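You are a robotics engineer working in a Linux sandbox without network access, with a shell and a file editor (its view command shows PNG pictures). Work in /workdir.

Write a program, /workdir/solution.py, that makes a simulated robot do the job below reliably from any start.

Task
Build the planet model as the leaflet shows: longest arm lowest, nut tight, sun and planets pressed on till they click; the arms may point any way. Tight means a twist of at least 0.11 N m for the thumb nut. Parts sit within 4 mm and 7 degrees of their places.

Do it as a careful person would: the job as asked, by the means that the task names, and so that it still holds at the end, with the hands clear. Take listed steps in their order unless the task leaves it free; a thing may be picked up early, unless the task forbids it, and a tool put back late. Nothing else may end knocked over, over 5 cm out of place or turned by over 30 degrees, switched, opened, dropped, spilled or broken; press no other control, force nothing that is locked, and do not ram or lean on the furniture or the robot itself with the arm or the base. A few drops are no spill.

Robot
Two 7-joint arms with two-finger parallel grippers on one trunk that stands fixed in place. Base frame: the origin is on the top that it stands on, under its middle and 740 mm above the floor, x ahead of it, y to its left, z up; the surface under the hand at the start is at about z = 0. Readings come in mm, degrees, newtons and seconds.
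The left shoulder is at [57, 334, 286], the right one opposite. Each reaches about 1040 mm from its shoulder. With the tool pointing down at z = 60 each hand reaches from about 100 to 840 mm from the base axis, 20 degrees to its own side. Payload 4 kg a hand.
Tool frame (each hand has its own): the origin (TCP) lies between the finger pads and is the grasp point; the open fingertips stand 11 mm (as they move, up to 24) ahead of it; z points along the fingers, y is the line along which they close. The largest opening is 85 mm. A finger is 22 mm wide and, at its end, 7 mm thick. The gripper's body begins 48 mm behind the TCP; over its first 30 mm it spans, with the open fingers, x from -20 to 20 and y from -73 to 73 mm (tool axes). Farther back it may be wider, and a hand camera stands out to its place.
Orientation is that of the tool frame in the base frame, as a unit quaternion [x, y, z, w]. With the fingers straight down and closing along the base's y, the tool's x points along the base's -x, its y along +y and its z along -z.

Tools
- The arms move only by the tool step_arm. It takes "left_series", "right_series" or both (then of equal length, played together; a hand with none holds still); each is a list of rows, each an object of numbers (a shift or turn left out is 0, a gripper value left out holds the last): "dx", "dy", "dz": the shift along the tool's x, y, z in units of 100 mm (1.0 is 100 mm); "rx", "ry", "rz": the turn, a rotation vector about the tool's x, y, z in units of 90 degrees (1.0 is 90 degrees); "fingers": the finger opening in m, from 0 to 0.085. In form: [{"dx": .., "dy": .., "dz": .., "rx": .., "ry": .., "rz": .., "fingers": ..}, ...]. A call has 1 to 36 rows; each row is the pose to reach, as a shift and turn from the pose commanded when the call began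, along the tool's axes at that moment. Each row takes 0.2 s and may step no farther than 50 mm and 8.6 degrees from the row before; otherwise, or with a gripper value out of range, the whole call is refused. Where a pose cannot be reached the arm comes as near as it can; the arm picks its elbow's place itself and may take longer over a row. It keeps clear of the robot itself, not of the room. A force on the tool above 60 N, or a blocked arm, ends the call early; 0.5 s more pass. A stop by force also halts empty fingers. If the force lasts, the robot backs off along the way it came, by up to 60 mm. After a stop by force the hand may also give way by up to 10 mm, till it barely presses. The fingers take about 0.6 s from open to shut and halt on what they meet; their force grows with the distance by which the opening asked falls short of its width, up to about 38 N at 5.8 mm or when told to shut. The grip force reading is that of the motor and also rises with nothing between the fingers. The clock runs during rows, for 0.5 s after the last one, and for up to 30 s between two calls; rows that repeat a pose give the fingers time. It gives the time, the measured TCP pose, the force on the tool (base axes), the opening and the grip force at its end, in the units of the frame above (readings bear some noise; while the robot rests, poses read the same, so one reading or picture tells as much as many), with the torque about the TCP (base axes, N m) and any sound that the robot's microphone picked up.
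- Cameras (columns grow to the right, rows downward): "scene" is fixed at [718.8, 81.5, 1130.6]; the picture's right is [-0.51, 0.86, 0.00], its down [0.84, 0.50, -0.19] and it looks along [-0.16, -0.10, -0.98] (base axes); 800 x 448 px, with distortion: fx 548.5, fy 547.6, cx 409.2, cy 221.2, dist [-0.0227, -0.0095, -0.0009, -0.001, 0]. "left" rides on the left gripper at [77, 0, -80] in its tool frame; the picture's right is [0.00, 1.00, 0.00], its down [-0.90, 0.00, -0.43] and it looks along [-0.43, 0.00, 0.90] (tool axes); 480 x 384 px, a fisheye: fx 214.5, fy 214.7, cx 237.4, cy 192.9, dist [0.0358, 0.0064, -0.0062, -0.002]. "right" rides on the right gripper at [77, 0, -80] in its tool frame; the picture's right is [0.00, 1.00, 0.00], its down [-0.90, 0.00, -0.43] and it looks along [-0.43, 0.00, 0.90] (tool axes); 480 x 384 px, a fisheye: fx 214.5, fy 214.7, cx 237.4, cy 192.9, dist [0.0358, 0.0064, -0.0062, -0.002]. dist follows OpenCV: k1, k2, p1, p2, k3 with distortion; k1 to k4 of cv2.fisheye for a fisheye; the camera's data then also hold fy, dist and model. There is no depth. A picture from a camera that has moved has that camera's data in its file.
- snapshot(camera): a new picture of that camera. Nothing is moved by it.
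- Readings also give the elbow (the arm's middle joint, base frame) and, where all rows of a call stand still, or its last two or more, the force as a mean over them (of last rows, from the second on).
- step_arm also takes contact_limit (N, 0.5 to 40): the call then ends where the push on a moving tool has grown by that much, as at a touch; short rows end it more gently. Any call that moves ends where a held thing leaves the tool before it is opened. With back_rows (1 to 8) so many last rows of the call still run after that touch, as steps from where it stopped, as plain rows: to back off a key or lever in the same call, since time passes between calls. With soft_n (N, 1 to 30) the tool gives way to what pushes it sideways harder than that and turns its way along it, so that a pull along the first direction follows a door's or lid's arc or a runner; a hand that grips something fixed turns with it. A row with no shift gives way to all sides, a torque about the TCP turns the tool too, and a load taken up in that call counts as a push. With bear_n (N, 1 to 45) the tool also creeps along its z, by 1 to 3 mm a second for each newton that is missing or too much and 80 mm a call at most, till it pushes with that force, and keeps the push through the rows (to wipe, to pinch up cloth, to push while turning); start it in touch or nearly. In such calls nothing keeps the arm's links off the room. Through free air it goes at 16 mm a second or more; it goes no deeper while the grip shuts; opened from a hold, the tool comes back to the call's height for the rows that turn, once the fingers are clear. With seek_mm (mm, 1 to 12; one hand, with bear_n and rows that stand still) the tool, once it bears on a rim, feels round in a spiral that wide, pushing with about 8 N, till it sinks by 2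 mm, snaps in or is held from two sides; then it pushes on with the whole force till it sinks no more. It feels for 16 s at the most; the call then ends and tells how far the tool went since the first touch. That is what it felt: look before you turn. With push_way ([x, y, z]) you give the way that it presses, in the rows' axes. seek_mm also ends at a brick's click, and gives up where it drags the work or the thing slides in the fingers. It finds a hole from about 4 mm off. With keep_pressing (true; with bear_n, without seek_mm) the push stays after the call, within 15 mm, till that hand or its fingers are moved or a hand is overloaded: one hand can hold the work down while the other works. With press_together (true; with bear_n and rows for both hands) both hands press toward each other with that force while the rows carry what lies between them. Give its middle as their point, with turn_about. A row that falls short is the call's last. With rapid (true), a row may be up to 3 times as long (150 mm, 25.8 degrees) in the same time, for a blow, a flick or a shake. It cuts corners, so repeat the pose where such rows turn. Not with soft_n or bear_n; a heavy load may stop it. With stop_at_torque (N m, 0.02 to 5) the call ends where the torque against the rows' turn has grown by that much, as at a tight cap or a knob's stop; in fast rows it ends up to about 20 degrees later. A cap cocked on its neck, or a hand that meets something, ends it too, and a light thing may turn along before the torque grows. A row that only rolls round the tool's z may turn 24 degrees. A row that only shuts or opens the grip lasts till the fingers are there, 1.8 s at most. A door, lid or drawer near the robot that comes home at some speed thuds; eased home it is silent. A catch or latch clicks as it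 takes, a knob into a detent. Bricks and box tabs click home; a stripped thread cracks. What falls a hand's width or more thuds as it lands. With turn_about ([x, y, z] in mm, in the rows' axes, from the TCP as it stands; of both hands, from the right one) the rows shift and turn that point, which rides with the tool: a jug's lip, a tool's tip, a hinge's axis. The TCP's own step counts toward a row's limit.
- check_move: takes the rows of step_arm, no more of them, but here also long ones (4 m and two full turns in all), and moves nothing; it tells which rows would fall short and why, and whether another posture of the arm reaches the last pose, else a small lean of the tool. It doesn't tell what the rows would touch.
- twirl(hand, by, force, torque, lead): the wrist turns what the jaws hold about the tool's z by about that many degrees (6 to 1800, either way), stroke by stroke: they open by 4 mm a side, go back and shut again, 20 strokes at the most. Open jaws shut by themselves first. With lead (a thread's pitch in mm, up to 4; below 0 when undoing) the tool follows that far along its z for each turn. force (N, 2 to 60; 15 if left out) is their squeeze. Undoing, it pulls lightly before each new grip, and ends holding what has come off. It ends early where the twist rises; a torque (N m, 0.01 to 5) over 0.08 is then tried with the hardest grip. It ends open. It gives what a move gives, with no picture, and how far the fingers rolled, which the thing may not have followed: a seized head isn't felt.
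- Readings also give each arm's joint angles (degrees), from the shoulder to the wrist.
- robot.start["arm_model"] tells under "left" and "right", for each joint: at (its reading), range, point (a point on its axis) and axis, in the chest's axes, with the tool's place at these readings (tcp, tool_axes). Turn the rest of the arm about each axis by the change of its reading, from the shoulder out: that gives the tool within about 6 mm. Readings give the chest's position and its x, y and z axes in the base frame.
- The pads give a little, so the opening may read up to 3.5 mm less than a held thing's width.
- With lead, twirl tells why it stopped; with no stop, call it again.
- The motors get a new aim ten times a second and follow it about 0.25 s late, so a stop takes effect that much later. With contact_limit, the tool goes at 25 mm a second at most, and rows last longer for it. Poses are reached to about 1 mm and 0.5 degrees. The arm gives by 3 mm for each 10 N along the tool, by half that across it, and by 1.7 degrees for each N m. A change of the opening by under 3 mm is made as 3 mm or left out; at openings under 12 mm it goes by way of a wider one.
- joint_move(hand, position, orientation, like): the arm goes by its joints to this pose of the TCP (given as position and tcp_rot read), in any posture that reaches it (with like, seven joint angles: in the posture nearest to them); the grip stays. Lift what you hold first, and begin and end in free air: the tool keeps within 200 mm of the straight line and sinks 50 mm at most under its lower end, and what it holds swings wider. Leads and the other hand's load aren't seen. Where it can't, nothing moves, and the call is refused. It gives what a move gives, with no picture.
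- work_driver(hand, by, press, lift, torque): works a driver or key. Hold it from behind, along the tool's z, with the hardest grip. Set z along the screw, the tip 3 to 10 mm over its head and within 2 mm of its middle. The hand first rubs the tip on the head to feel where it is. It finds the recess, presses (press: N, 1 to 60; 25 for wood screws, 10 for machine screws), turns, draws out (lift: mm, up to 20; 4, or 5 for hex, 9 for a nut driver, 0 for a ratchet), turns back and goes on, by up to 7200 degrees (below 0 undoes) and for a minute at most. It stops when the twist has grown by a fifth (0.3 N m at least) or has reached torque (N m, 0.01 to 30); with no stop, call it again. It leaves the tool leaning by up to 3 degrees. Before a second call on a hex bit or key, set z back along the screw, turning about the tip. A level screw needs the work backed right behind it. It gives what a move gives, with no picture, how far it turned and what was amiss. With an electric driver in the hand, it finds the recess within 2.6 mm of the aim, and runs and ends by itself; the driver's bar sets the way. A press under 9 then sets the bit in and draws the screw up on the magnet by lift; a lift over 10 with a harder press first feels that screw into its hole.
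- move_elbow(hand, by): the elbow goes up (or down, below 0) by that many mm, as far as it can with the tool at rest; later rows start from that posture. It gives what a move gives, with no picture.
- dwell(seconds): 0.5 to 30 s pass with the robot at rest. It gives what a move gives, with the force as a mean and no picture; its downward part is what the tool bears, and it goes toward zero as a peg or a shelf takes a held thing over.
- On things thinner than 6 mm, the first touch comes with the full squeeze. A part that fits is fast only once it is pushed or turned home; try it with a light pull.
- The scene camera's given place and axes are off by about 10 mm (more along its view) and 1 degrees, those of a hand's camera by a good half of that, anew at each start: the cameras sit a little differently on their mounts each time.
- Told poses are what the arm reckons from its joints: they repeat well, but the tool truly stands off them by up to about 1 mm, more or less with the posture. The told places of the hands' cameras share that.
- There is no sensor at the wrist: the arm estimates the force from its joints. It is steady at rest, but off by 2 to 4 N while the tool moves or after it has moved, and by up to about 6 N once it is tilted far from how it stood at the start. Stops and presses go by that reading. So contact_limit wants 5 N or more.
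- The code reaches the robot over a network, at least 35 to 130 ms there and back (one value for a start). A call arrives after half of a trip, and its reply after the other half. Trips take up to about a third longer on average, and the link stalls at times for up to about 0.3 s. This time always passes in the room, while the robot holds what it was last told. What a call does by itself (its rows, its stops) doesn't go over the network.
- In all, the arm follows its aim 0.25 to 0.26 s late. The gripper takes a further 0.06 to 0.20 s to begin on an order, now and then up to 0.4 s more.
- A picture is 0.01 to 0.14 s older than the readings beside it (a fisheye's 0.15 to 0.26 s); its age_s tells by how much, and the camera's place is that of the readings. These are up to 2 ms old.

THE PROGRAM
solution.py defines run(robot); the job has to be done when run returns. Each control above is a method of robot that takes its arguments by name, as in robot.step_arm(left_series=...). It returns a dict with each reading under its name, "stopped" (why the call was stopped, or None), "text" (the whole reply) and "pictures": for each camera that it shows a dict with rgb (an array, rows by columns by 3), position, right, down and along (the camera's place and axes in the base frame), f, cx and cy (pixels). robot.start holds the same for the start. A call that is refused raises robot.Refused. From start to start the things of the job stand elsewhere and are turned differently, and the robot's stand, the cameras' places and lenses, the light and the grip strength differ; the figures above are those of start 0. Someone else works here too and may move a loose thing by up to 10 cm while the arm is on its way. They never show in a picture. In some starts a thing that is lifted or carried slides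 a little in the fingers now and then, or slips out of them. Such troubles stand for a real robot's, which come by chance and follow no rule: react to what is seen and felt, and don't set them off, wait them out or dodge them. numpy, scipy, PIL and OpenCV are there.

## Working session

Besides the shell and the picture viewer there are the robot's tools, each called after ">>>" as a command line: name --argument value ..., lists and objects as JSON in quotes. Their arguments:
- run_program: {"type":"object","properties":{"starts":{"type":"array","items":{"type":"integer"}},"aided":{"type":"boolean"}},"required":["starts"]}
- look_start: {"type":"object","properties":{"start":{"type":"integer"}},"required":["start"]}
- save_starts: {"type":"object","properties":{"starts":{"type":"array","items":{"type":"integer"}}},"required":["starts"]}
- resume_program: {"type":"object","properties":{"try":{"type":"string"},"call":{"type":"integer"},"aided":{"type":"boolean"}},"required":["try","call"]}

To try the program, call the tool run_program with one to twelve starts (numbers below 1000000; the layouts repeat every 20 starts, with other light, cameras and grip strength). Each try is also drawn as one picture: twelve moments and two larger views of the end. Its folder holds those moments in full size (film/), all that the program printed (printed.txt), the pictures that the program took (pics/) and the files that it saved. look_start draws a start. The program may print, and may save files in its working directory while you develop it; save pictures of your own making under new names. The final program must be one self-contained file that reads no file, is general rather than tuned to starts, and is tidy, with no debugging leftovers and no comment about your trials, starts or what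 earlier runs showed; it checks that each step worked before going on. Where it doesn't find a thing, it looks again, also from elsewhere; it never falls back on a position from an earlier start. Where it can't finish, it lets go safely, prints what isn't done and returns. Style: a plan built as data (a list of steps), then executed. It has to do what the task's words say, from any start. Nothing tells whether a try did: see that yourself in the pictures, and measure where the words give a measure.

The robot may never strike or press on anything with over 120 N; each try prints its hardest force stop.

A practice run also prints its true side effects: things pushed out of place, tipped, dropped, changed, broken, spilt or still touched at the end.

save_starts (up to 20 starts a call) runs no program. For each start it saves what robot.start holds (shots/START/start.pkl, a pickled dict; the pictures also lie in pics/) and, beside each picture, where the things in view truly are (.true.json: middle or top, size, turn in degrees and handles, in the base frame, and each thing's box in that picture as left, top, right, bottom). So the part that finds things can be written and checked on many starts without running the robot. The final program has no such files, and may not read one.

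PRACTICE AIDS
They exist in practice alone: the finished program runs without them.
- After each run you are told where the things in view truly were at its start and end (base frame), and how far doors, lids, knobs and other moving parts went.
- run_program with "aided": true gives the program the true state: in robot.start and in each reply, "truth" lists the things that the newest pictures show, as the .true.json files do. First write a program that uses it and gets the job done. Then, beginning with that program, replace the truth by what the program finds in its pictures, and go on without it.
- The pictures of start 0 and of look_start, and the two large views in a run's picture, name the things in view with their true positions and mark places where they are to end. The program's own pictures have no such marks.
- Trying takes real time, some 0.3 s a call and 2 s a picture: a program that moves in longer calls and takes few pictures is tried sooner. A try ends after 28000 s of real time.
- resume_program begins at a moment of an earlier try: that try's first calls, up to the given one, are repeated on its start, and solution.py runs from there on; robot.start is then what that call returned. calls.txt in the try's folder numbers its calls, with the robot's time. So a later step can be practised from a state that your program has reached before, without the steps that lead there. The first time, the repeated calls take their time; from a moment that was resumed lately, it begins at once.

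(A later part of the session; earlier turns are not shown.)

```bash
cd /workdir/dev; wc -l p*_*.py devhelp.py dry.py; cat build.sh; cat e0.py; cat p1_geom.py p2_kin.py
```

```text
   118 p1_geom.py
   193 p2_kin.py
    74 p3_parts.py
   174 p4_view.py
   150 p5_room.py
   362 p6_model.py
   199 p7_shop.py
   288 p8_skills.py
   465 p9_build.py
   123 devhelp.py
   144 dry.py
  2290 total
#!/bin/bash
cd /workdir; cat $(ls dev/p[0-9]*_*.py | sort -V) dev/devhelp.py dev/$1 > solution.py; python3 -m py_compile solution.py

import collections
import contextlib
import copy
import itertools
import math

import cv2
import numpy as np
from scipy import ndimage
from scipy.optimize import least_squares
from scipy.spatial.transform import Rotation

UP = np.array([0.0, 0.0, 1.0])
POINTING_DOWN = np.diag([1.0, -1.0, -1.0])


class Trouble(Exception):
    """A step did not work out; the message says what was seen or felt."""


# ---------------------------------------------------------------- geometry (mm, degrees)

def norm(v):
    return float(np.linalg.norm(v))


def unit(v):
    v = np.asarray(v, float)
    return v / (np.linalg.norm(v, axis=-1, keepdims=True) + 1e-12)


def turn(rotvec):
    """Rotation matrix of a rotation vector."""
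    x, y, z = rotvec
    size = math.sqrt(x * x + y * y + z * z)
    if size < 1e-9:
        return np.eye(3)
    k = np.array([[0, -z, y], [z, 0, -x], [-y, x, 0]]) / size
    return np.eye(3) + math.sin(math.radians(size)) * k + (1 - math.cos(math.radians(size))) * k @ k


def rotvec_of(R):
    return Rotation.from_matrix(R).as_rotvec(degrees=True)


def turned(a, b):
    """The angle between two orientations."""
    return math.degrees(math.acos(min(1.0, max(-1.0, (np.vdot(a, b) - 1) / 2))))


def angle_between(a, b):
    return math.degrees(math.atan2(norm(np.cross(a, b)), float(np.dot(a, b))))


def turn_onto(a, b):
    """The smallest rotation that takes direction a to direction b."""
    axis = np.cross(a, b)
    if norm(axis) < 1e-9:
        axis = across(a)[0]
    return turn(unit(axis) * angle_between(a, b))


def across(axis):
    """Two unit vectors at right angles to an axis and to each other."""
    axis = unit(axis)
    u = unit(np.cross([0.0, 1.0, 0.0] if abs(axis[1]) < 0.9 else [1.0, 0.0, 0.0], axis))
    return u, np.cross(axis, u)


def wrap(angle):
    return (angle + 180.0) % 360.0 - 180.0


def heading(angle):
    return np.array([math.cos(math.radians(angle)), math.sin(math.radians(angle)), 0.0])


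def bearing(v):
    return math.degrees(math.atan2(v[1], v[0]))


def at_height(p, z):
    return np.array([p[0], p[1], z], float)


def tool_axes(yaw, pitch=0.0, roll=0.0):
    """A tool pointing down with its camera towards yaw; pitch swings the fingers to the camera's side."""
    return turn(UP * yaw) @ POINTING_DOWN @ turn([roll, 0, 0]) @ turn([0, pitch, 0])


def yaw_of(R):
    """Where the tool's camera would face if the tool were set pointing down."""
    return bearing((turn_onto(R[:, 2], -UP) @ R)[:, 0])


class Pose:
    def __init__(self, p, R=None):
        self.p = np.array(p, float)
        self.R = np.eye(3) if R is None else np.array(R, float)

    def __matmul__(self, other):
        return Pose(self.p + self.R @ other.p, self.R @ other.R)

    def inverse(self):
        return Pose(-self.R.T @ self.p, self.R.T)

    def to_world(self, points):
        return np.asarray(points, float) @ self.R.T + self.p

    def to_local(self, points):
        return (np.asarray(points, float) - self.p) @ self.R

    def shifted(self, by):
        return Pose(self.p + by, self.R)


def backed(pose, by):
    return pose.shifted(-by * pose.R[:, 2])


# ---------------------------------------------------------------- the robot's arms

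UPPER_ARM, FOREARM = 421.0, 314.5
ELBOW_SWING = 2.6  # mm that the elbow may swing out for each degree that the tool turns


class Linkage:
    """One arm's joints, for telling beforehand what it reaches with its elbow up."""

    def __init__(self, start, side):
        model = start["arm_model"][side]
        chest = Pose(start["chest position"], np.array(start["chest axes"]).T)
        self.zero = np.array(model["at"], float)
        self.limits = np.array(model["range"], float)
        self.limits[4:6] = (-120, 120), (6, self.limits[5, 1])  # the wrist is never to flip over
        self.points = chest.to_world(model["point"])
        self.axes = unit(np.array(model["axis"]) @ chest.R.T)
        u, _, vt = np.linalg.svd(chest.R @ np.array(model["tool_axes"]).T)
        self.tool = Pose(chest.to_world(model["tcp"]), u @ vt)
        self.column = at_height(self.points[0], 0.0)
        self.hand_length = (self.tool.p - self.points[5]) @ self.tool.R[:, 2]

    def forward(self, q):
        """The tool's pose, and each joint's point and axis."""
        R, t = np.eye(3), np.zeros(3)
        points, axes = np.empty((7, 3)), np.empty((7, 3))
        for i in range(7):
            points[i], axes[i] = R @ self.points[i] + t, R @ self.axes[i]
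            R = R @ turn(self.axes[i] * (q[i] - self.zero[i]))
            t = points[i] - R @ self.points[i]
        return Pose(t, R) @ self.tool, points, axes

    def middle_line(self, q):
        """Points along the arm from above the shoulder on; the last five are past the wrist, the camera among them."""
        tool, joints, _ = self.forward(q)
        return np.concatenate([np.linspace(joints[1], joints[3], 5)[2:], np.linspace(joints[3], joints[5], 6),
                               np.linspace(joints[5], tool.p, 5)[1:], [tool.to_world([50, 0, -130])]])

    def slack(self, q):
        """How many degrees are left to the nearest joint limit; a nearly straight elbow counts as one."""
        return min((q - self.limits[:, 0]).min(), (self.limits[:, 1] - q).min(), (q[3] - 12.0) / 2)

    def solve(self, pose):
        """The joint angles of the elbow-up posture for a pose, or None where the arm is too short or too long."""
        wrist = backed(pose, self.hand_length).p
        aim = wrist - at_height(self.column, self.points[1][2])
        for _ in range(3):
            span = norm(aim)
            if not 180.0 < span < UPPER_ARM + FOREARM:
                return None
            raised, inner = (math.degrees(math.acos((UPPER_ARM ** 2 + b ** 2 - c ** 2) / (2 * UPPER_ARM * b)))
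                             for b, c in ((span, FOREARM), (FOREARM, span)))
            q = np.array([self.axes[0][2] * bearing(aim), angle_between(UP, aim) - raised, 0, 180 - inner, 0, 0, 0])
            straight, _, axes = self.forward(q)
            aim += wrist - backed(straight, self.hand_length).p
        hinge = np.cross(straight.R[:, 2], pose.R[:, 2])
        q[4] = math.degrees(math.atan2(axes[4] @ np.cross(axes[5], hinge), axes[5] @ hinge))
        q[5] = angle_between(straight.R[:, 2], pose.R[:, 2])
        q[6] = rotvec_of(turn(-axes[5] * q[5]) @ turn(-axes[4] * q[4]) @ pose.R @ straight.R.T) @ axes[6]
        return q


class Hand:
    """Moves one hand along straight lines and keeps its newest readings."""

    def __init__(self, robot, side, readings):
        self.robot, self.side, self.readings = robot, side, readings
        self.links, self.aim, self.sounds = Linkage(robot.start, side), self.pose, ""
        self.tool_from_camera, self.mount_error, self.mat_tone = None, np.zeros(6), np.array([4.55, -0.07, 0.02])

    def read(self, name):
        return np.array(self.readings[f"{self.side}_{name}"], float)

    @property
    def pose(self):
        return Pose(self.read("position"), Rotation.from_quat(self.read("tcp_rot")).as_matrix())

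    @property
    def gap(self):
        return float(self.read("finger_gap"))

    def call(self, control, **arguments):
        try:
            reply = getattr(self.robot, control)(**arguments)
        except self.robot.Refused as refusal:
            raise Trouble(f"{control} was refused: {refusal}") from refusal
        self.readings.update({name: value for name, value in reply.items() if name in self.readings})
        self.sounds += f" {reply.get('heard', '')}"
        if "hand" in arguments:
            self.aim = self.pose
        return reply

    def play(self, poses, gap=None, **options):
        """Rows count from the pose last commanded; the aim, our reckoning of it, is drawn towards the readings."""
        rows = []
        for pose in poses:
            numbers = np.r_[self.aim.to_local(pose.p) / 100, rotvec_of(self.aim.R.T @ pose.R) / 90].round(6)
            rows.append(dict(zip(("dx", "dy", "dz", "rx", "ry", "rz"), map(float, numbers))))
            if gap is not None:
                rows[-1]["fingers"] = float(np.clip(gap, 0, 85)) / 1000
        reply = self.call("step_arm", **{f"{self.side}_series": rows}, **options)
        last, now = poses[-1], self.pose
        if reply["stopped"] or "bear_n" in options or norm(now.p - last.p) > 1.5:
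            self.aim = now
        else:
            self.aim = Pose(last.p + 0.35 * (now.p - last.p), turn(0.35 * rotvec_of(now.R @ last.R.T)) @ last.R)
        return reply

    def between(self, a, b, stride):
        """Poses from a to b: in a straight line if that is short and needs hardly a turn, else as the joints turn evenly."""
        shift, spin = b.p - a.p, rotvec_of(b.R @ a.R.T)
        ends = [None] if norm(shift[:2]) < 165 and norm(spin) < 10 else [self.links.solve(a), self.links.solve(b)]

        def poses(count):
            if any(q is None for q in ends):
                return [Pose(a.p + t * shift, turn(t * spin) @ a.R) for t in np.linspace(0, 1, count + 1)]
            return [self.links.forward(q)[0] for q in np.linspace(*ends, count + 1)]

        longest = max(max(norm(y.p - x.p) / stride, turned(x.R, y.R) / 7.6) for x, y in itertools.pairwise(poses(8)))
        return poses(max(1, math.ceil(8 * longest)))[1:-1] + [b]

    def path(self, goals):
        poses = []
        for goal in goals:
            poses += self.between(poses[-1] if poses else self.pose, goal, 45.0)
        return poses

    def elbow_drift(self):
        """How far the elbow has swung away from its highest place."""
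        q = self.links.solve(self.pose)
        return 0.0 if q is None else norm(self.read("elbow") - self.links.forward(q)[1][3])

    def move(self, *goals, gap=None, leeway=None):
        """Go through the goals in free air. Turns swing the elbow out; it is raised before that exceeds the leeway."""
        poses = self.path(goals)
        while poses:
            count = math.ceil(len(poses) / math.ceil(len(poses) / 36))
            if leeway is not None:
                swing = ELBOW_SWING * np.cumsum([turned(a.R, b.R) for a, b in zip([self.pose] + poses, poses[:count])])
                if self.elbow_drift() > max(leeway - swing[-1], 35):
                    self.call("move_elbow", hand=self.side, by=200)
                count = max(min(count, 3), np.searchsorted(swing, leeway - self.elbow_drift(), "right"))
            reply, end = self.play(poses[:count], gap), poses[count - 1]
            if not reply["stopped"] and norm(self.pose.p - end.p) > 3:
                reply = self.play(self.path([end, end]), gap)
            if reply["stopped"] or norm(self.pose.p - end.p) > 6:
                raise Trouble(f"the {self.side} hand did not get there: {reply['stopped'] or 'out of reach'}")
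            poses = poses[count:]

    def settle(self, goal, within=0.5):
        """Go to a pose exactly. The joints stick in small steps, so a miss is mended by coming in anew."""
        self.move(goal)
        for _ in range(3):
            if norm((self.pose.p - goal.p) * (1, 1, 0.5)) > within:
                self.move(backed(goal, 4), goal)

    def swing_to(self, goal):
        """Go by the joints into the elbow-up posture of a pose."""
        q = self.links.solve(goal)
        if q is None:
            raise Trouble(f"the {self.side} hand does not reach {goal.p.round()}")
        self.call("joint_move", hand=self.side, position=goal.p.tolist(),
                  orientation=Rotation.from_matrix(goal.R).as_quat().tolist(), like=q.tolist())

    def straighten(self):
        """Go back into the elbow-up posture if the wrist has flipped over."""
        q = self.links.solve(self.pose)
        if q is not None and self.links.slack(q) > 0 and self.read("joint angles")[5] < 0:
            self.swing_to(self.pose)

    def look(self):
        self.call("dwell", seconds=0.5)
        return View(self, self.call("snapshot", camera=self.side)["pictures"][self.side])

    def fingers(self, gap, rows=1):
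        return self.play([self.aim] * rows, gap)

    def feel(self, goal, limit, stride=4.0):
        """Go slowly towards a pose until something pushes back."""
        return self.play(self.between(self.aim, goal, max(stride, norm(goal.p - self.aim.p) / 34)), contact_limit=limit)

    def bear_down(self, force, **options):
        return self.play([self.aim] * 4, bear_n=force, push_way=(-UP @ self.aim.R).tolist(), **options)

    def ease_off(self):
        """Rise till the tool no longer bears down on anything."""
        for _ in range(8):
            force = self.read("ft_force")[2]
            if force > 3.5:
                self.play([self.aim.shifted(UP * 0.35 * (force - 1))] * 2)
                self.aim = self.pose
```

```bash
cd /workdir/dev; cat p3_parts.py p4_view.py p5_room.py
```

```text
# ---------------------------------------------------------------- the gripper's shape, in tool axes

def tip_reach(gap):
    """How far the fingertips stand ahead of the TCP at this opening."""
    return math.sqrt(57.4 ** 2 - (gap / 2 - 5.5) ** 2) - 33.4


def gripper_boxes(gap):
    """Rows of (x0, y0, z0, x1, y1, z1); the first four are the pads."""
    tip, inner = tip_reach(gap), gap / 2
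    finger = [(-11, inner, tip - 5, 11, inner + 7, tip), (-11, inner, tip - 37, 11, inner + 13, tip - 5),
              (-19, inner, -35, 19, inner + 33, tip - 37), (-20, 14, -90, 20, 65 + 0.14 * gap, -35)]
    both = [box for x0, y0, z0, x1, y1, z1 in finger for box in ((x0, y0, z0, x1, y1, z1), (x0, -y1, z0, x1, -y0, z1))]
    body = [(-20, -20, -90, 20, 20, -48), (-38, -42, -180, 38, 42, -88), (-55, -25, -121, -29, 25, -84),
            (37, -10, -123, 62, 10, -102), (59, -22, -115, 97, 22, -83), (37, -55, -178, 85, 55, -130),
            (-46, -46, -355, 46, 46, -180)]
    return np.array(both + body, float)


def box_points(boxes):
    """The corners and the middles of the edges and faces of each box."""
    share = np.array(list(itertools.product((0, 0.5, 1), repeat=3)))
    return boxes[:, None, :3] + share * (boxes[:, None, 3:] - boxes[:, None, :3])


def box_distance(points, low, high):
    outside = np.maximum(low - points, points - high)
    return np.linalg.norm(np.maximum(outside, 0), axis=-1) + np.minimum(outside.max(-1), 0)


# ---------------------------------------------------------------- outlines: (points, directions along the edge)

def circle(middle, axis, radius, count=48):
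    u, v = across(axis)
    angles = np.linspace(0, 2 * np.pi, count, endpoint=False)[:, None]
    return middle + radius * (np.cos(angles) * u + np.sin(angles) * v), np.cos(angles) * v - np.sin(angles) * u


def arc(middle, axis, radius, towards, span, count):
    v = unit(np.cross(axis, towards))
    u = np.cross(v, unit(axis))
    angles = np.radians(np.linspace(-span, span, count))[:, None]
    return middle + radius * (np.cos(angles) * u + np.sin(angles) * v), np.cos(angles) * v - np.sin(angles) * u


def line(a, b, count):
    a, b = np.asarray(a, float), np.asarray(b, float)
    return a + ((np.arange(count) + 0.5) / count)[:, None] * (b - a), np.tile(unit(b - a), (count, 1))


def joined(*outlines):
    return tuple(np.concatenate(column) for column in zip(*outlines))


def sphere_outline(middle, radius, eye, count=40):
    distance = norm(eye - middle)
    shrink = radius / distance
    return circle(middle + (eye - middle) * shrink ** 2, eye - middle, radius * math.sqrt(1 - shrink ** 2), count)


def rod_outline(a, b, radius, eye, count):
    side = radius * unit(np.cross(np.subtract(b, a), eye - np.asarray(a, float)))
    return joined(line(a + side, b + side, count), line(a - side, b - side, count))


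def drum_outline(radius, half_height, hole, eye):
    """A short cylinder about z with a hole: the face that is seen and the near edge of the other, or its side."""
    face, off = UP * math.copysign(half_height, eye[2]), math.hypot(eye[0], eye[1])
    near = [arc(end, UP, radius, eye, 0.85 * math.degrees(math.acos(radius / off)), 16) for end in (-face, face) if off > 1.5 * radius]
    sides = [rod_outline(face, -face, radius, eye, 8)] if abs(eye[2]) < off else []
    if abs(eye[2]) < 0.35 * off:
        return joined(*near, *sides)
    return joined(circle(face, UP, radius), circle(face, UP, hole, 20), *near[:1], *sides)

# ---------------------------------------------------------------- pictures

def tone_of(rgb):
    """Log brightness, redness and blueness; shade changes only the first."""
    logs = np.log(rgb + 6.0)
    return np.stack([logs.mean(-1), logs[..., 0] - logs[..., 1], logs[..., 2] - logs[..., 1]], -1)


def sample(image, pixels):
    flat = np.clip(pixels, -9, 9999).reshape(-1, pixels.shape[-2], 2).astype(np.float32)
    values = cv2.remap(image, flat, None, cv2.INTER_LINEAR, borderValue=(np.nan,) * 3)
    return values.reshape(pixels.shape[:-1] + image.shape[2:])


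class View:
    """A picture of a hand's camera, with the gripper and the lens's dark corners blanked out."""

    thin_lines = False

    def __init__(self, hand, picture):
        u, _, vt = np.linalg.svd(np.column_stack([picture["right"], picture["down"], picture["along"]]))
        self.hand, self.gap, self.told = hand, hand.gap, Pose(picture["position"], u @ vt)
        hand.tool_from_camera = hand.tool_from_camera or self.told.inverse() @ hand.pose
        self.tool = self.told @ hand.tool_from_camera
        self.focal, self.middle = np.array([picture["f"], picture["fy"]]), np.array([picture["cx"], picture["cy"]])
        self.bend = np.r_[picture["dist"][::-1], 1.0]
        self.whole = np.asarray(picture["rgb"], np.float32)
        hidden = np.ones(self.whole.shape[:2], np.uint8)
        cv2.circle(hidden, tuple(self.middle.round().astype(int).tolist()), int(1.08 * self.focal[0]), 0, -1)
        for box in box_points(gripper_boxes(hand.gap)[:9]):
            cv2.fillConvexPoly(hidden, cv2.convexHull(self.project(self.tool.to_world(box)).round().astype(np.int32)), 1)
        self.rgb = np.where(hidden[..., None] > 0, np.float32("nan"), self.whole)

    def camera(self, mount_error=None):
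        error = self.hand.mount_error if mount_error is None else mount_error
        return self.told @ Pose(error[:3], turn(error[3:]))

    @property
    def eye(self):
        return self.camera().p

    def project(self, points, mount_error=None):
        q = self.camera(mount_error).to_local(points)
        off = np.hypot(q[..., 0], q[..., 1]) + 1e-9
        angle = np.minimum(np.arctan2(off, q[..., 2]), 1.5)
        return q[..., :2] * (angle * np.polyval(self.bend, angle ** 2) / off)[..., None] * self.focal + self.middle

    def rays(self, pixels):
        m = (np.asarray(pixels, float) - self.middle) / self.focal
        bent = angle = np.hypot(m[..., 0], m[..., 1]) + 1e-9
        for _ in range(6):
            angle = bent / np.polyval(self.bend, angle ** 2)
        return np.concatenate([m * (np.sin(angle) / bent)[..., None], np.cos(angle)[..., None]], -1) @ self.camera().R.T

    def tones(self, points):
        """The tone seen at each point against that of the board's mat; NaN where it is hidden."""
        return tone_of(sample(self.rgb, self.project(points))) - self.hand.mat_tone

    def variant(self, **changes):
        twin = copy.copy(self)
        vars(twin).update(changes)
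        return twin

    def without(self, balls):
        """The view with what these balls (x, y, z, radius) cover blanked out."""
        hidden = np.zeros(self.rgb.shape[:2], np.uint8)
        local = self.camera().to_local(balls[:, :3])
        balls, local = balls[local[:, 2] > 10], local[local[:, 2] > 10]
        radii = 1.1 * self.focal[0] * balls[:, 3] / np.linalg.norm(local, axis=1) + 1
        for pixel, radius in zip(self.project(balls[:, :3]).round().astype(int).tolist(), radii.round().astype(int).tolist()):
            cv2.circle(hidden, pixel, radius, 1, -1)
        return self.variant(rgb=np.where(hidden[..., None] > 0, np.float32("nan"), self.rgb))

    def trace(self, points, directions, reach):
        """For each point of an outline the clearest edge (or thin light line) within reach pixels across it."""
        pixels = self.project(points)
        along = unit(self.project(points + 0.1 * directions) - pixels)
        normals = np.stack([-along[:, 1], along[:, 0]], -1)
        steps = np.arange(-reach - 2, reach + 2.01, 0.25)
        strips = pixels[:, None] + steps[:, None] * normals[:, None]
        colours = sum(sample(self.rgb, strips + shift * along[:, None]) for shift in (-0.8, 0, 0.8)) / 3
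        slope = ndimage.gaussian_filter1d(colours, 2.4, axis=1, order=2 if self.thin_lines else 1, truncate=3)
        strength = -16 * slope[..., :2].sum(-1) if self.thin_lines else 4 * np.linalg.norm(slope, axis=-1)
        strength = np.nan_to_num(strength)[:, 7:-7]
        before, peak, after = strength[:, :-2], strength[:, 1:-1], strength[:, 2:]
        merit = peak * ((peak > before) & (peak >= after) & (before * after > 0)) / (1 + (steps[8:-8] / reach) ** 2)
        rows, best = np.arange(len(points)), merit.argmax(1)
        a, b, c = before[rows, best], peak[rows, best], after[rows, best]
        offset = steps[8:-8][best] + 0.25 * np.clip((a - c) / (2 * (a - 2 * b + c) - 1e-6), -1, 1)
        weight = np.clip((merit[rows, best] - 2.5) / 10, 0, 1)
        return pixels + offset[:, None] * normals, normals, np.where(np.isnan(colours[:, len(steps) // 2, 0]), np.nan, weight)


def fit_outline(views, outline, guess, spread, reaches=(5, 3, 2)):
    """Adjust the numbers that outline(numbers, view) depends on till it lies on the edges in all views.

    Returns them and the share of the visible outline that met an edge."""
    numbers = guess = np.array(guess, float)

    def misses(trial):
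        return np.concatenate([((view.project(outline(trial, view)[0]) - pixels) * normals).sum(1)
                               for view, (pixels, normals, _) in zip(views, traces)])

    for reach in reaches:
        traces = [view.trace(*outline(numbers, view), reach) for view in views]
        weight = np.concatenate([trace[2] for trace in traces])
        visible, weight = ~np.isnan(weight), np.nan_to_num(weight)
        for softness in (0.5 * reach, 0.3 * reach, 0.2 * reach):
            miss = misses(numbers)
            J = np.column_stack([(misses(numbers + 0.02 * step) - miss) / 0.02 for step in np.eye(len(guess))])
            trust = weight / (1 + (miss / softness) ** 2)
            prior = 1 / np.square(spread) * np.ones(len(guess))
            numbers = numbers - np.linalg.solve(J.T @ (J * trust[:, None]) + np.diag(prior),
                                                J.T @ (trust * miss) + prior * (numbers - guess))
    met = np.sqrt(weight) / (1 + (misses(numbers) / 0.9) ** 4)
    return numbers, met.sum() / max(visible.sum(), 0.4 * len(visible))


def fit_pose(views, outline, pose, spread, reaches=(5, 3, 2), axes=np.eye(3)):
    """Shift and turn a pose along these axes till its outline fits; outline(eye) is in the pose's own frame.

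    A seventh spread tells by how many per cent the outline may seem too large or too small."""
    shapes = {view: outline(pose.to_local(view.eye)) for view in views}

    def moved(numbers):
        return Pose(pose.p + axes @ numbers[:3], turn(axes @ numbers[3:6]) @ pose.R)

    def placed(numbers, view):
        trial = moved(numbers)
        return trial.to_world(shapes[view][0] * (1 + numbers[6:].sum() / 100)), shapes[view][1] @ trial.R.T

    numbers, quality = fit_outline(views, placed, np.zeros(len(spread)), spread, reaches)
    return moved(numbers), quality


def best_views(views, point, count):
    """The views that show a point most steeply and from nearest."""
    around = circle(point, UP, 10, 8)[0]
    merit = [unit(view.eye - point)[2] ** 4 / norm(view.eye - point) * np.isfinite(view.tones(around)).mean() ** 2 for view in views]
    return [views[i] for i in np.argsort(merit)[::-1][:count] if merit[i] >= 0.15 * max(merit)]


def plan_grid(frame, low, high, step, z):
    """Points of a level grid in a frame; the first index runs along its x."""
    x, y = np.meshgrid(np.arange(low[0], high[0], step), np.arange(low[1], high[1], step), indexing="ij")
    return frame.to_world(np.stack([x, y, np.full_like(x, z, float)], -1))


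def plan_picture(views, grid, reach=450.0):
    """The tones on a level grid, mostly from the views that look down on it steeply and from near by."""
    tones, weights = np.zeros(grid.shape, np.float32), np.zeros(grid.shape[:2], np.float32)
    for view in views:
        near = np.abs(grid[..., :2] - view.eye[:2]).max(-1) < reach
        window = np.ix_(near.any(1), near.any(0))
        if near.any():
            seen, sight = view.tones(grid[window]), view.eye - grid[window]
            weight = (unit(sight)[..., 2] ** 10 / np.square(sight).sum(-1)) * np.isfinite(seen[..., 0])
            tones[window] += np.nan_to_num(seen) * weight[..., None]
            weights[window] += weight
    return tones / np.where(weights > 0, weights, np.nan)[..., None]


def likeness(tones, tone, spread):
    """1 where the tones are this one, falling to 0; 0 where nothing was seen."""
    return np.nan_to_num(np.exp(-0.5 * np.square((tones - tone) / spread).sum(-1) ** 2 / 4)).astype(np.float32)


def ring_mean(image, inner, outer):
    """The mean over a ring (radii in pixels) about each pixel."""
    span = np.arange(-math.ceil(outer), math.ceil(outer) + 1)
    radius = np.hypot(span[:, None], span)
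    kernel = (np.clip(outer + 0.5 - radius, 0, 1) - (np.clip(inner + 0.5 - radius, 0, 1) if inner else 0)).astype(np.float32)
    return cv2.filter2D(image, -1, kernel / kernel.sum(), borderType=cv2.BORDER_CONSTANT)

# ---------------------------------------------------------------- the room: table, board, leaflet

WOOD, WOOD_SPREAD = (0.1, 0.25, -0.31), (0.35, 0.06, 0.08)
BOARD_TOP, BOARD_RIM = 8.0, 7.0
LEAFLET_WIDTH, LEAFLET_LENGTH, LEAFLET_LEAN = 430.0, 305.0, 30.0
DIAL_RADIUS, DIAL_TOP, DIAL_RINGS = 85.0, 25.8, (57.4, 78.2)
FIRST_SEAT, POST_TOP, PIN_TOP = 28.0, 140.0, 116.0


def find_dial(views):
    """The middle of the dial, which is darker and bluer than the mat and has a brass boss; or None."""
    best, middle = 0.45, None
    for view in views:
        grid = plan_grid(Pose(at_height(view.eye, 0)), (-650, -650), (650, 650), 4, DIAL_TOP)
        tones = view.tones(grid)
        seen = (~np.isnan(tones)).astype(np.float32)
        boss, face, mat = (ring_mean(np.nan_to_num(tones), *ring) / np.maximum(ring_mean(seen, *ring), 0.3)
                           for ring in ((0, 6), (8, 20), (24, 29)))
        score = np.clip([(face - mat)[..., 2] / 0.25, (mat - face)[..., 0] / 0.25, (mat - boss)[..., 2] / 0.75], 0, 1.2)
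        score = score.prod(0) ** (1 / 2) * unit(view.eye - grid)[..., 2] ** 0.5 * ring_mean(seen, 0, 20)[..., 0]
        if score.max() > best:
            best, middle = score.max(), grid.reshape(-1, 3)[score.argmax()]
    return middle if middle is None else at_height(middle, 0)


def balance_colours(hand, views, dial):
    """Take the mat round the dial as the measure for a camera's brightness and colour cast."""
    ring = joined(*(circle(dial + UP * BOARD_TOP, UP, radius, 90) for radius in (105, 115, 125)))[0]
    tones = np.concatenate([view.tones(ring) for view in views])
    if np.isfinite(tones[:, 0]).sum() > 60:
        hand.mat_tone = hand.mat_tone + np.nanmedian(tones, 0)


def dial_rings(middle):
    return joined(*(circle(middle + UP * DIAL_TOP, UP, radius, 72) for radius in DIAL_RINGS))


def fit_dial(views, middle, rise=0.01):
    """The dial's middle from its two gold rings, and how well they fit."""
    views = [view.variant(thin_lines=True) for view in views]
    return fit_outline(views, lambda p, view: dial_rings(p), middle, (20, 20, rise), (5, 4, 3, 2))


def find_pad(views, side):
    """Where the root of the light strip on a pad's side is, and the pixel at which it is seen."""
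    view = views[0]
    root = Pose(view.tool.to_world([11, side * (view.gap / 2 + 3.9), tip_reach(view.gap) - 38.0]), view.tool.R)
    grid = plan_grid(root @ Pose((0, 0, 0), [[0, 0, 1], [1, 0, 0], [0, 1, 0]]), (-14, -12), (14, 32), 0.1, 0)
    light = np.nan_to_num(sample(np.min([view.whole for view in views], 0), view.project(grid))).mean(-1)
    across_strip, along_strip = np.gradient(cv2.GaussianBlur(light, (0, 0), 3))
    long_edges = cv2.blur(across_strip, (180, 1), anchor=(0, 0))
    score = np.roll(long_edges, 26, 0).clip(0) * np.roll(-long_edges, -26, 0).clip(0) * cv2.blur(along_strip, (1, 36)).clip(0)
    score[:40] = score[-40:] = score[:, 240:] = 0
    return root.p, view.project(grid.reshape(-1, 3)[score.argmax()])


def fit_mount(hand, views):
    """Find how a camera sits on its mount, so that its views of the dial and the pads agree; returns the middle."""
    sightings = []
    for view in views:
        rough = find_dial([view])
        if rough is not None:
            middle, quality = fit_dial([view], rough, rise=20)
            if quality > 0.5:
                sightings.append((view, view.camera().to_local(middle + UP * DIAL_TOP)))
    if len(sightings) < 3:
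        raise Trouble(f"the {hand.side} camera does not see the dial well enough")

    def disagreement(numbers, pads):
        dial = [view.camera(numbers[:6]).to_world(local) - [*numbers[6:], DIAL_TOP] for view, local in sightings]
        pixels = [views[0].project(root, numbers[:6]) - pixel for root, pixel in pads]
        return np.r_[np.ravel(np.divide(dial, (0.35, 0.35, 0.8))), np.ravel(pixels) / 0.25, numbers[:6] / (5, 5, 9, 0.6, 0.6, 0.6)]

    numbers = np.zeros(8)
    for sides in ((), (1, -1), (1, -1)):
        numbers = least_squares(disagreement, numbers, loss="soft_l1", f_scale=2, args=([find_pad(views, side) for side in sides],)).x
        hand.mount_error = numbers[:6]
    return at_height(numbers[6:], 0)


class Room:
    """The fixed things. The bench frame lies under the board's middle, x away from the robot, y along the board."""

    def __init__(self, views, dial, columns):
        self.columns = np.array(columns)
        self.find_board(views, dial)
        grid = plan_grid(self.bench, (-600, -900), (400, 900), 2.5, 0.0)
        self.find_table(self.bench.to_local(grid), likeness(plan_picture(views, grid), WOOD, WOOD_SPREAD))
        self.find_leaflet(views)

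    def find_board(self, views, dial):
        grid = plan_grid(Pose(dial), (-650, -650), (650, 650), 2.5, BOARD_TOP)
        mat = (cv2.blur(likeness(plan_picture(views, grid), (0, 0, 0), (0.3, 0.06, 0.06)), (3, 3)) > 0.5).astype(np.uint8)
        _, labels = cv2.connectedComponents(cv2.morphologyEx(mat, cv2.MORPH_OPEN, np.ones((5, 5), np.uint8)))
        near = np.linalg.norm(grid - dial, axis=-1) < DIAL_RADIUS + 45
        touching = np.bincount(labels[near & (labels > 0)])
        if not touching.any():
            raise Trouble("the board is not to be seen")
        points = grid[np.isin(labels, np.flatnonzero(touching > 0.1 * touching.max()))][:, :2]
        middle, size, angle = cv2.minAreaRect(points.astype(np.float32))
        front = heading(angle + (90 if size[0] > size[1] else 0))
        self.bench = Pose(at_height(middle, 0), turn(UP * bearing(front * np.sign(front[:2] @ middle))))
        self.board = np.array([min(size) / 2 + BOARD_RIM + 1, max(size) / 2 + BOARD_RIM + 1, BOARD_TOP])

    def find_table(self, grid, wood):
        """How far the wooden top was seen to go; walls may stand beyond its ends."""
        wooden = cv2.morphologyEx((wood > 0.5).astype(np.uint8), cv2.MORPH_OPEN, np.ones((9, 9), np.uint8))
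        _, labels = cv2.connectedComponents(wooden)
        beside = (np.abs(grid[..., :2]) < self.board[:2] + 30).all(-1) & (labels > 0)
        points = grid[np.isin(labels, labels[beside])][:, :2]
        self.table = np.array([np.minimum(points.min(0, initial=0), -self.board[:2]),
                               np.maximum(points.max(0, initial=0), self.board[:2])])
        columns = self.bench.to_local(self.columns)[:, 1]
        self.walls = min(self.table[0, 1], columns.min() - 200), max(self.table[1, 1], columns.max() + 100)

    def find_leaflet(self, views):
        """The leaflet's lower edge: a straight stretch of paper of its width, with wood before and beside it."""
        best, width = -np.inf, int(LEAFLET_WIDTH / 2.5)
        for angle in np.arange(-12, 12.1, 1.5):
            frame = self.bench @ Pose((-self.board[0], 0, 0), turn(UP * angle))
            grid = plan_grid(frame, (-220, -520), (30, 520), 2.5, 0.0)
            tones = plan_picture(views, grid)
            paper = likeness(tones, (0.1, 0.06, -0.05), (0.6, 0.08, 0.09)) - likeness(tones, WOOD, WOOD_SPREAD)
            inside, longer = cv2.blur(paper, (width, 5)), cv2.blur(paper, (width + 40, 5))
            beside = (longer * (width + 40) - inside * width) / 40
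            score = (inside - 0.4 * beside)[:-5] - inside[5:]
            if score.max() > best:
                row, column = np.unravel_index(score.argmax(), score.shape)
                best, self.leaflet = score.max(), Pose(grid[row + 3, column], frame.R @ turn([0, -LEAFLET_LEAN, 0]))

    def leaflet_filling(self):
        spots = itertools.product(np.arange(-LEAFLET_WIDTH / 2 + 6, LEAFLET_WIDTH / 2, 11), np.arange(6, LEAFLET_LENGTH, 11))
        points = self.leaflet.to_world([(0, y, z) for y, z in spots])
        return np.column_stack([points, np.full(len(points), 8.0)])

    def floor_height(self, points, margin=0.0):
        return BOARD_TOP * (np.abs(self.bench.to_local(points)[..., :2]) < self.board[:2] + margin).all(-1)

    def floor_distance(self, points):
        return np.minimum(points[..., 2], box_distance(self.bench.to_local(points), -self.board, self.board))

    def wall_distance(self, points):
        """The distance to the leaflet, the walls and the robot's own columns."""
        along = self.bench.to_local(points)[..., 1]
        sheet = box_distance(self.leaflet.to_local(points), np.array([-250, -LEAFLET_WIDTH / 2, -40]),
                             np.array([0, LEAFLET_WIDTH / 2, LEAFLET_LENGTH]))
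        column = np.linalg.norm(points[..., None, :2] - self.columns[:, :2], axis=-1).min(-1) - 62
        return np.minimum.reduce([sheet, along - self.walls[0], self.walls[1] - along,
                                  np.maximum(column, points[..., 2] - 350)])
```

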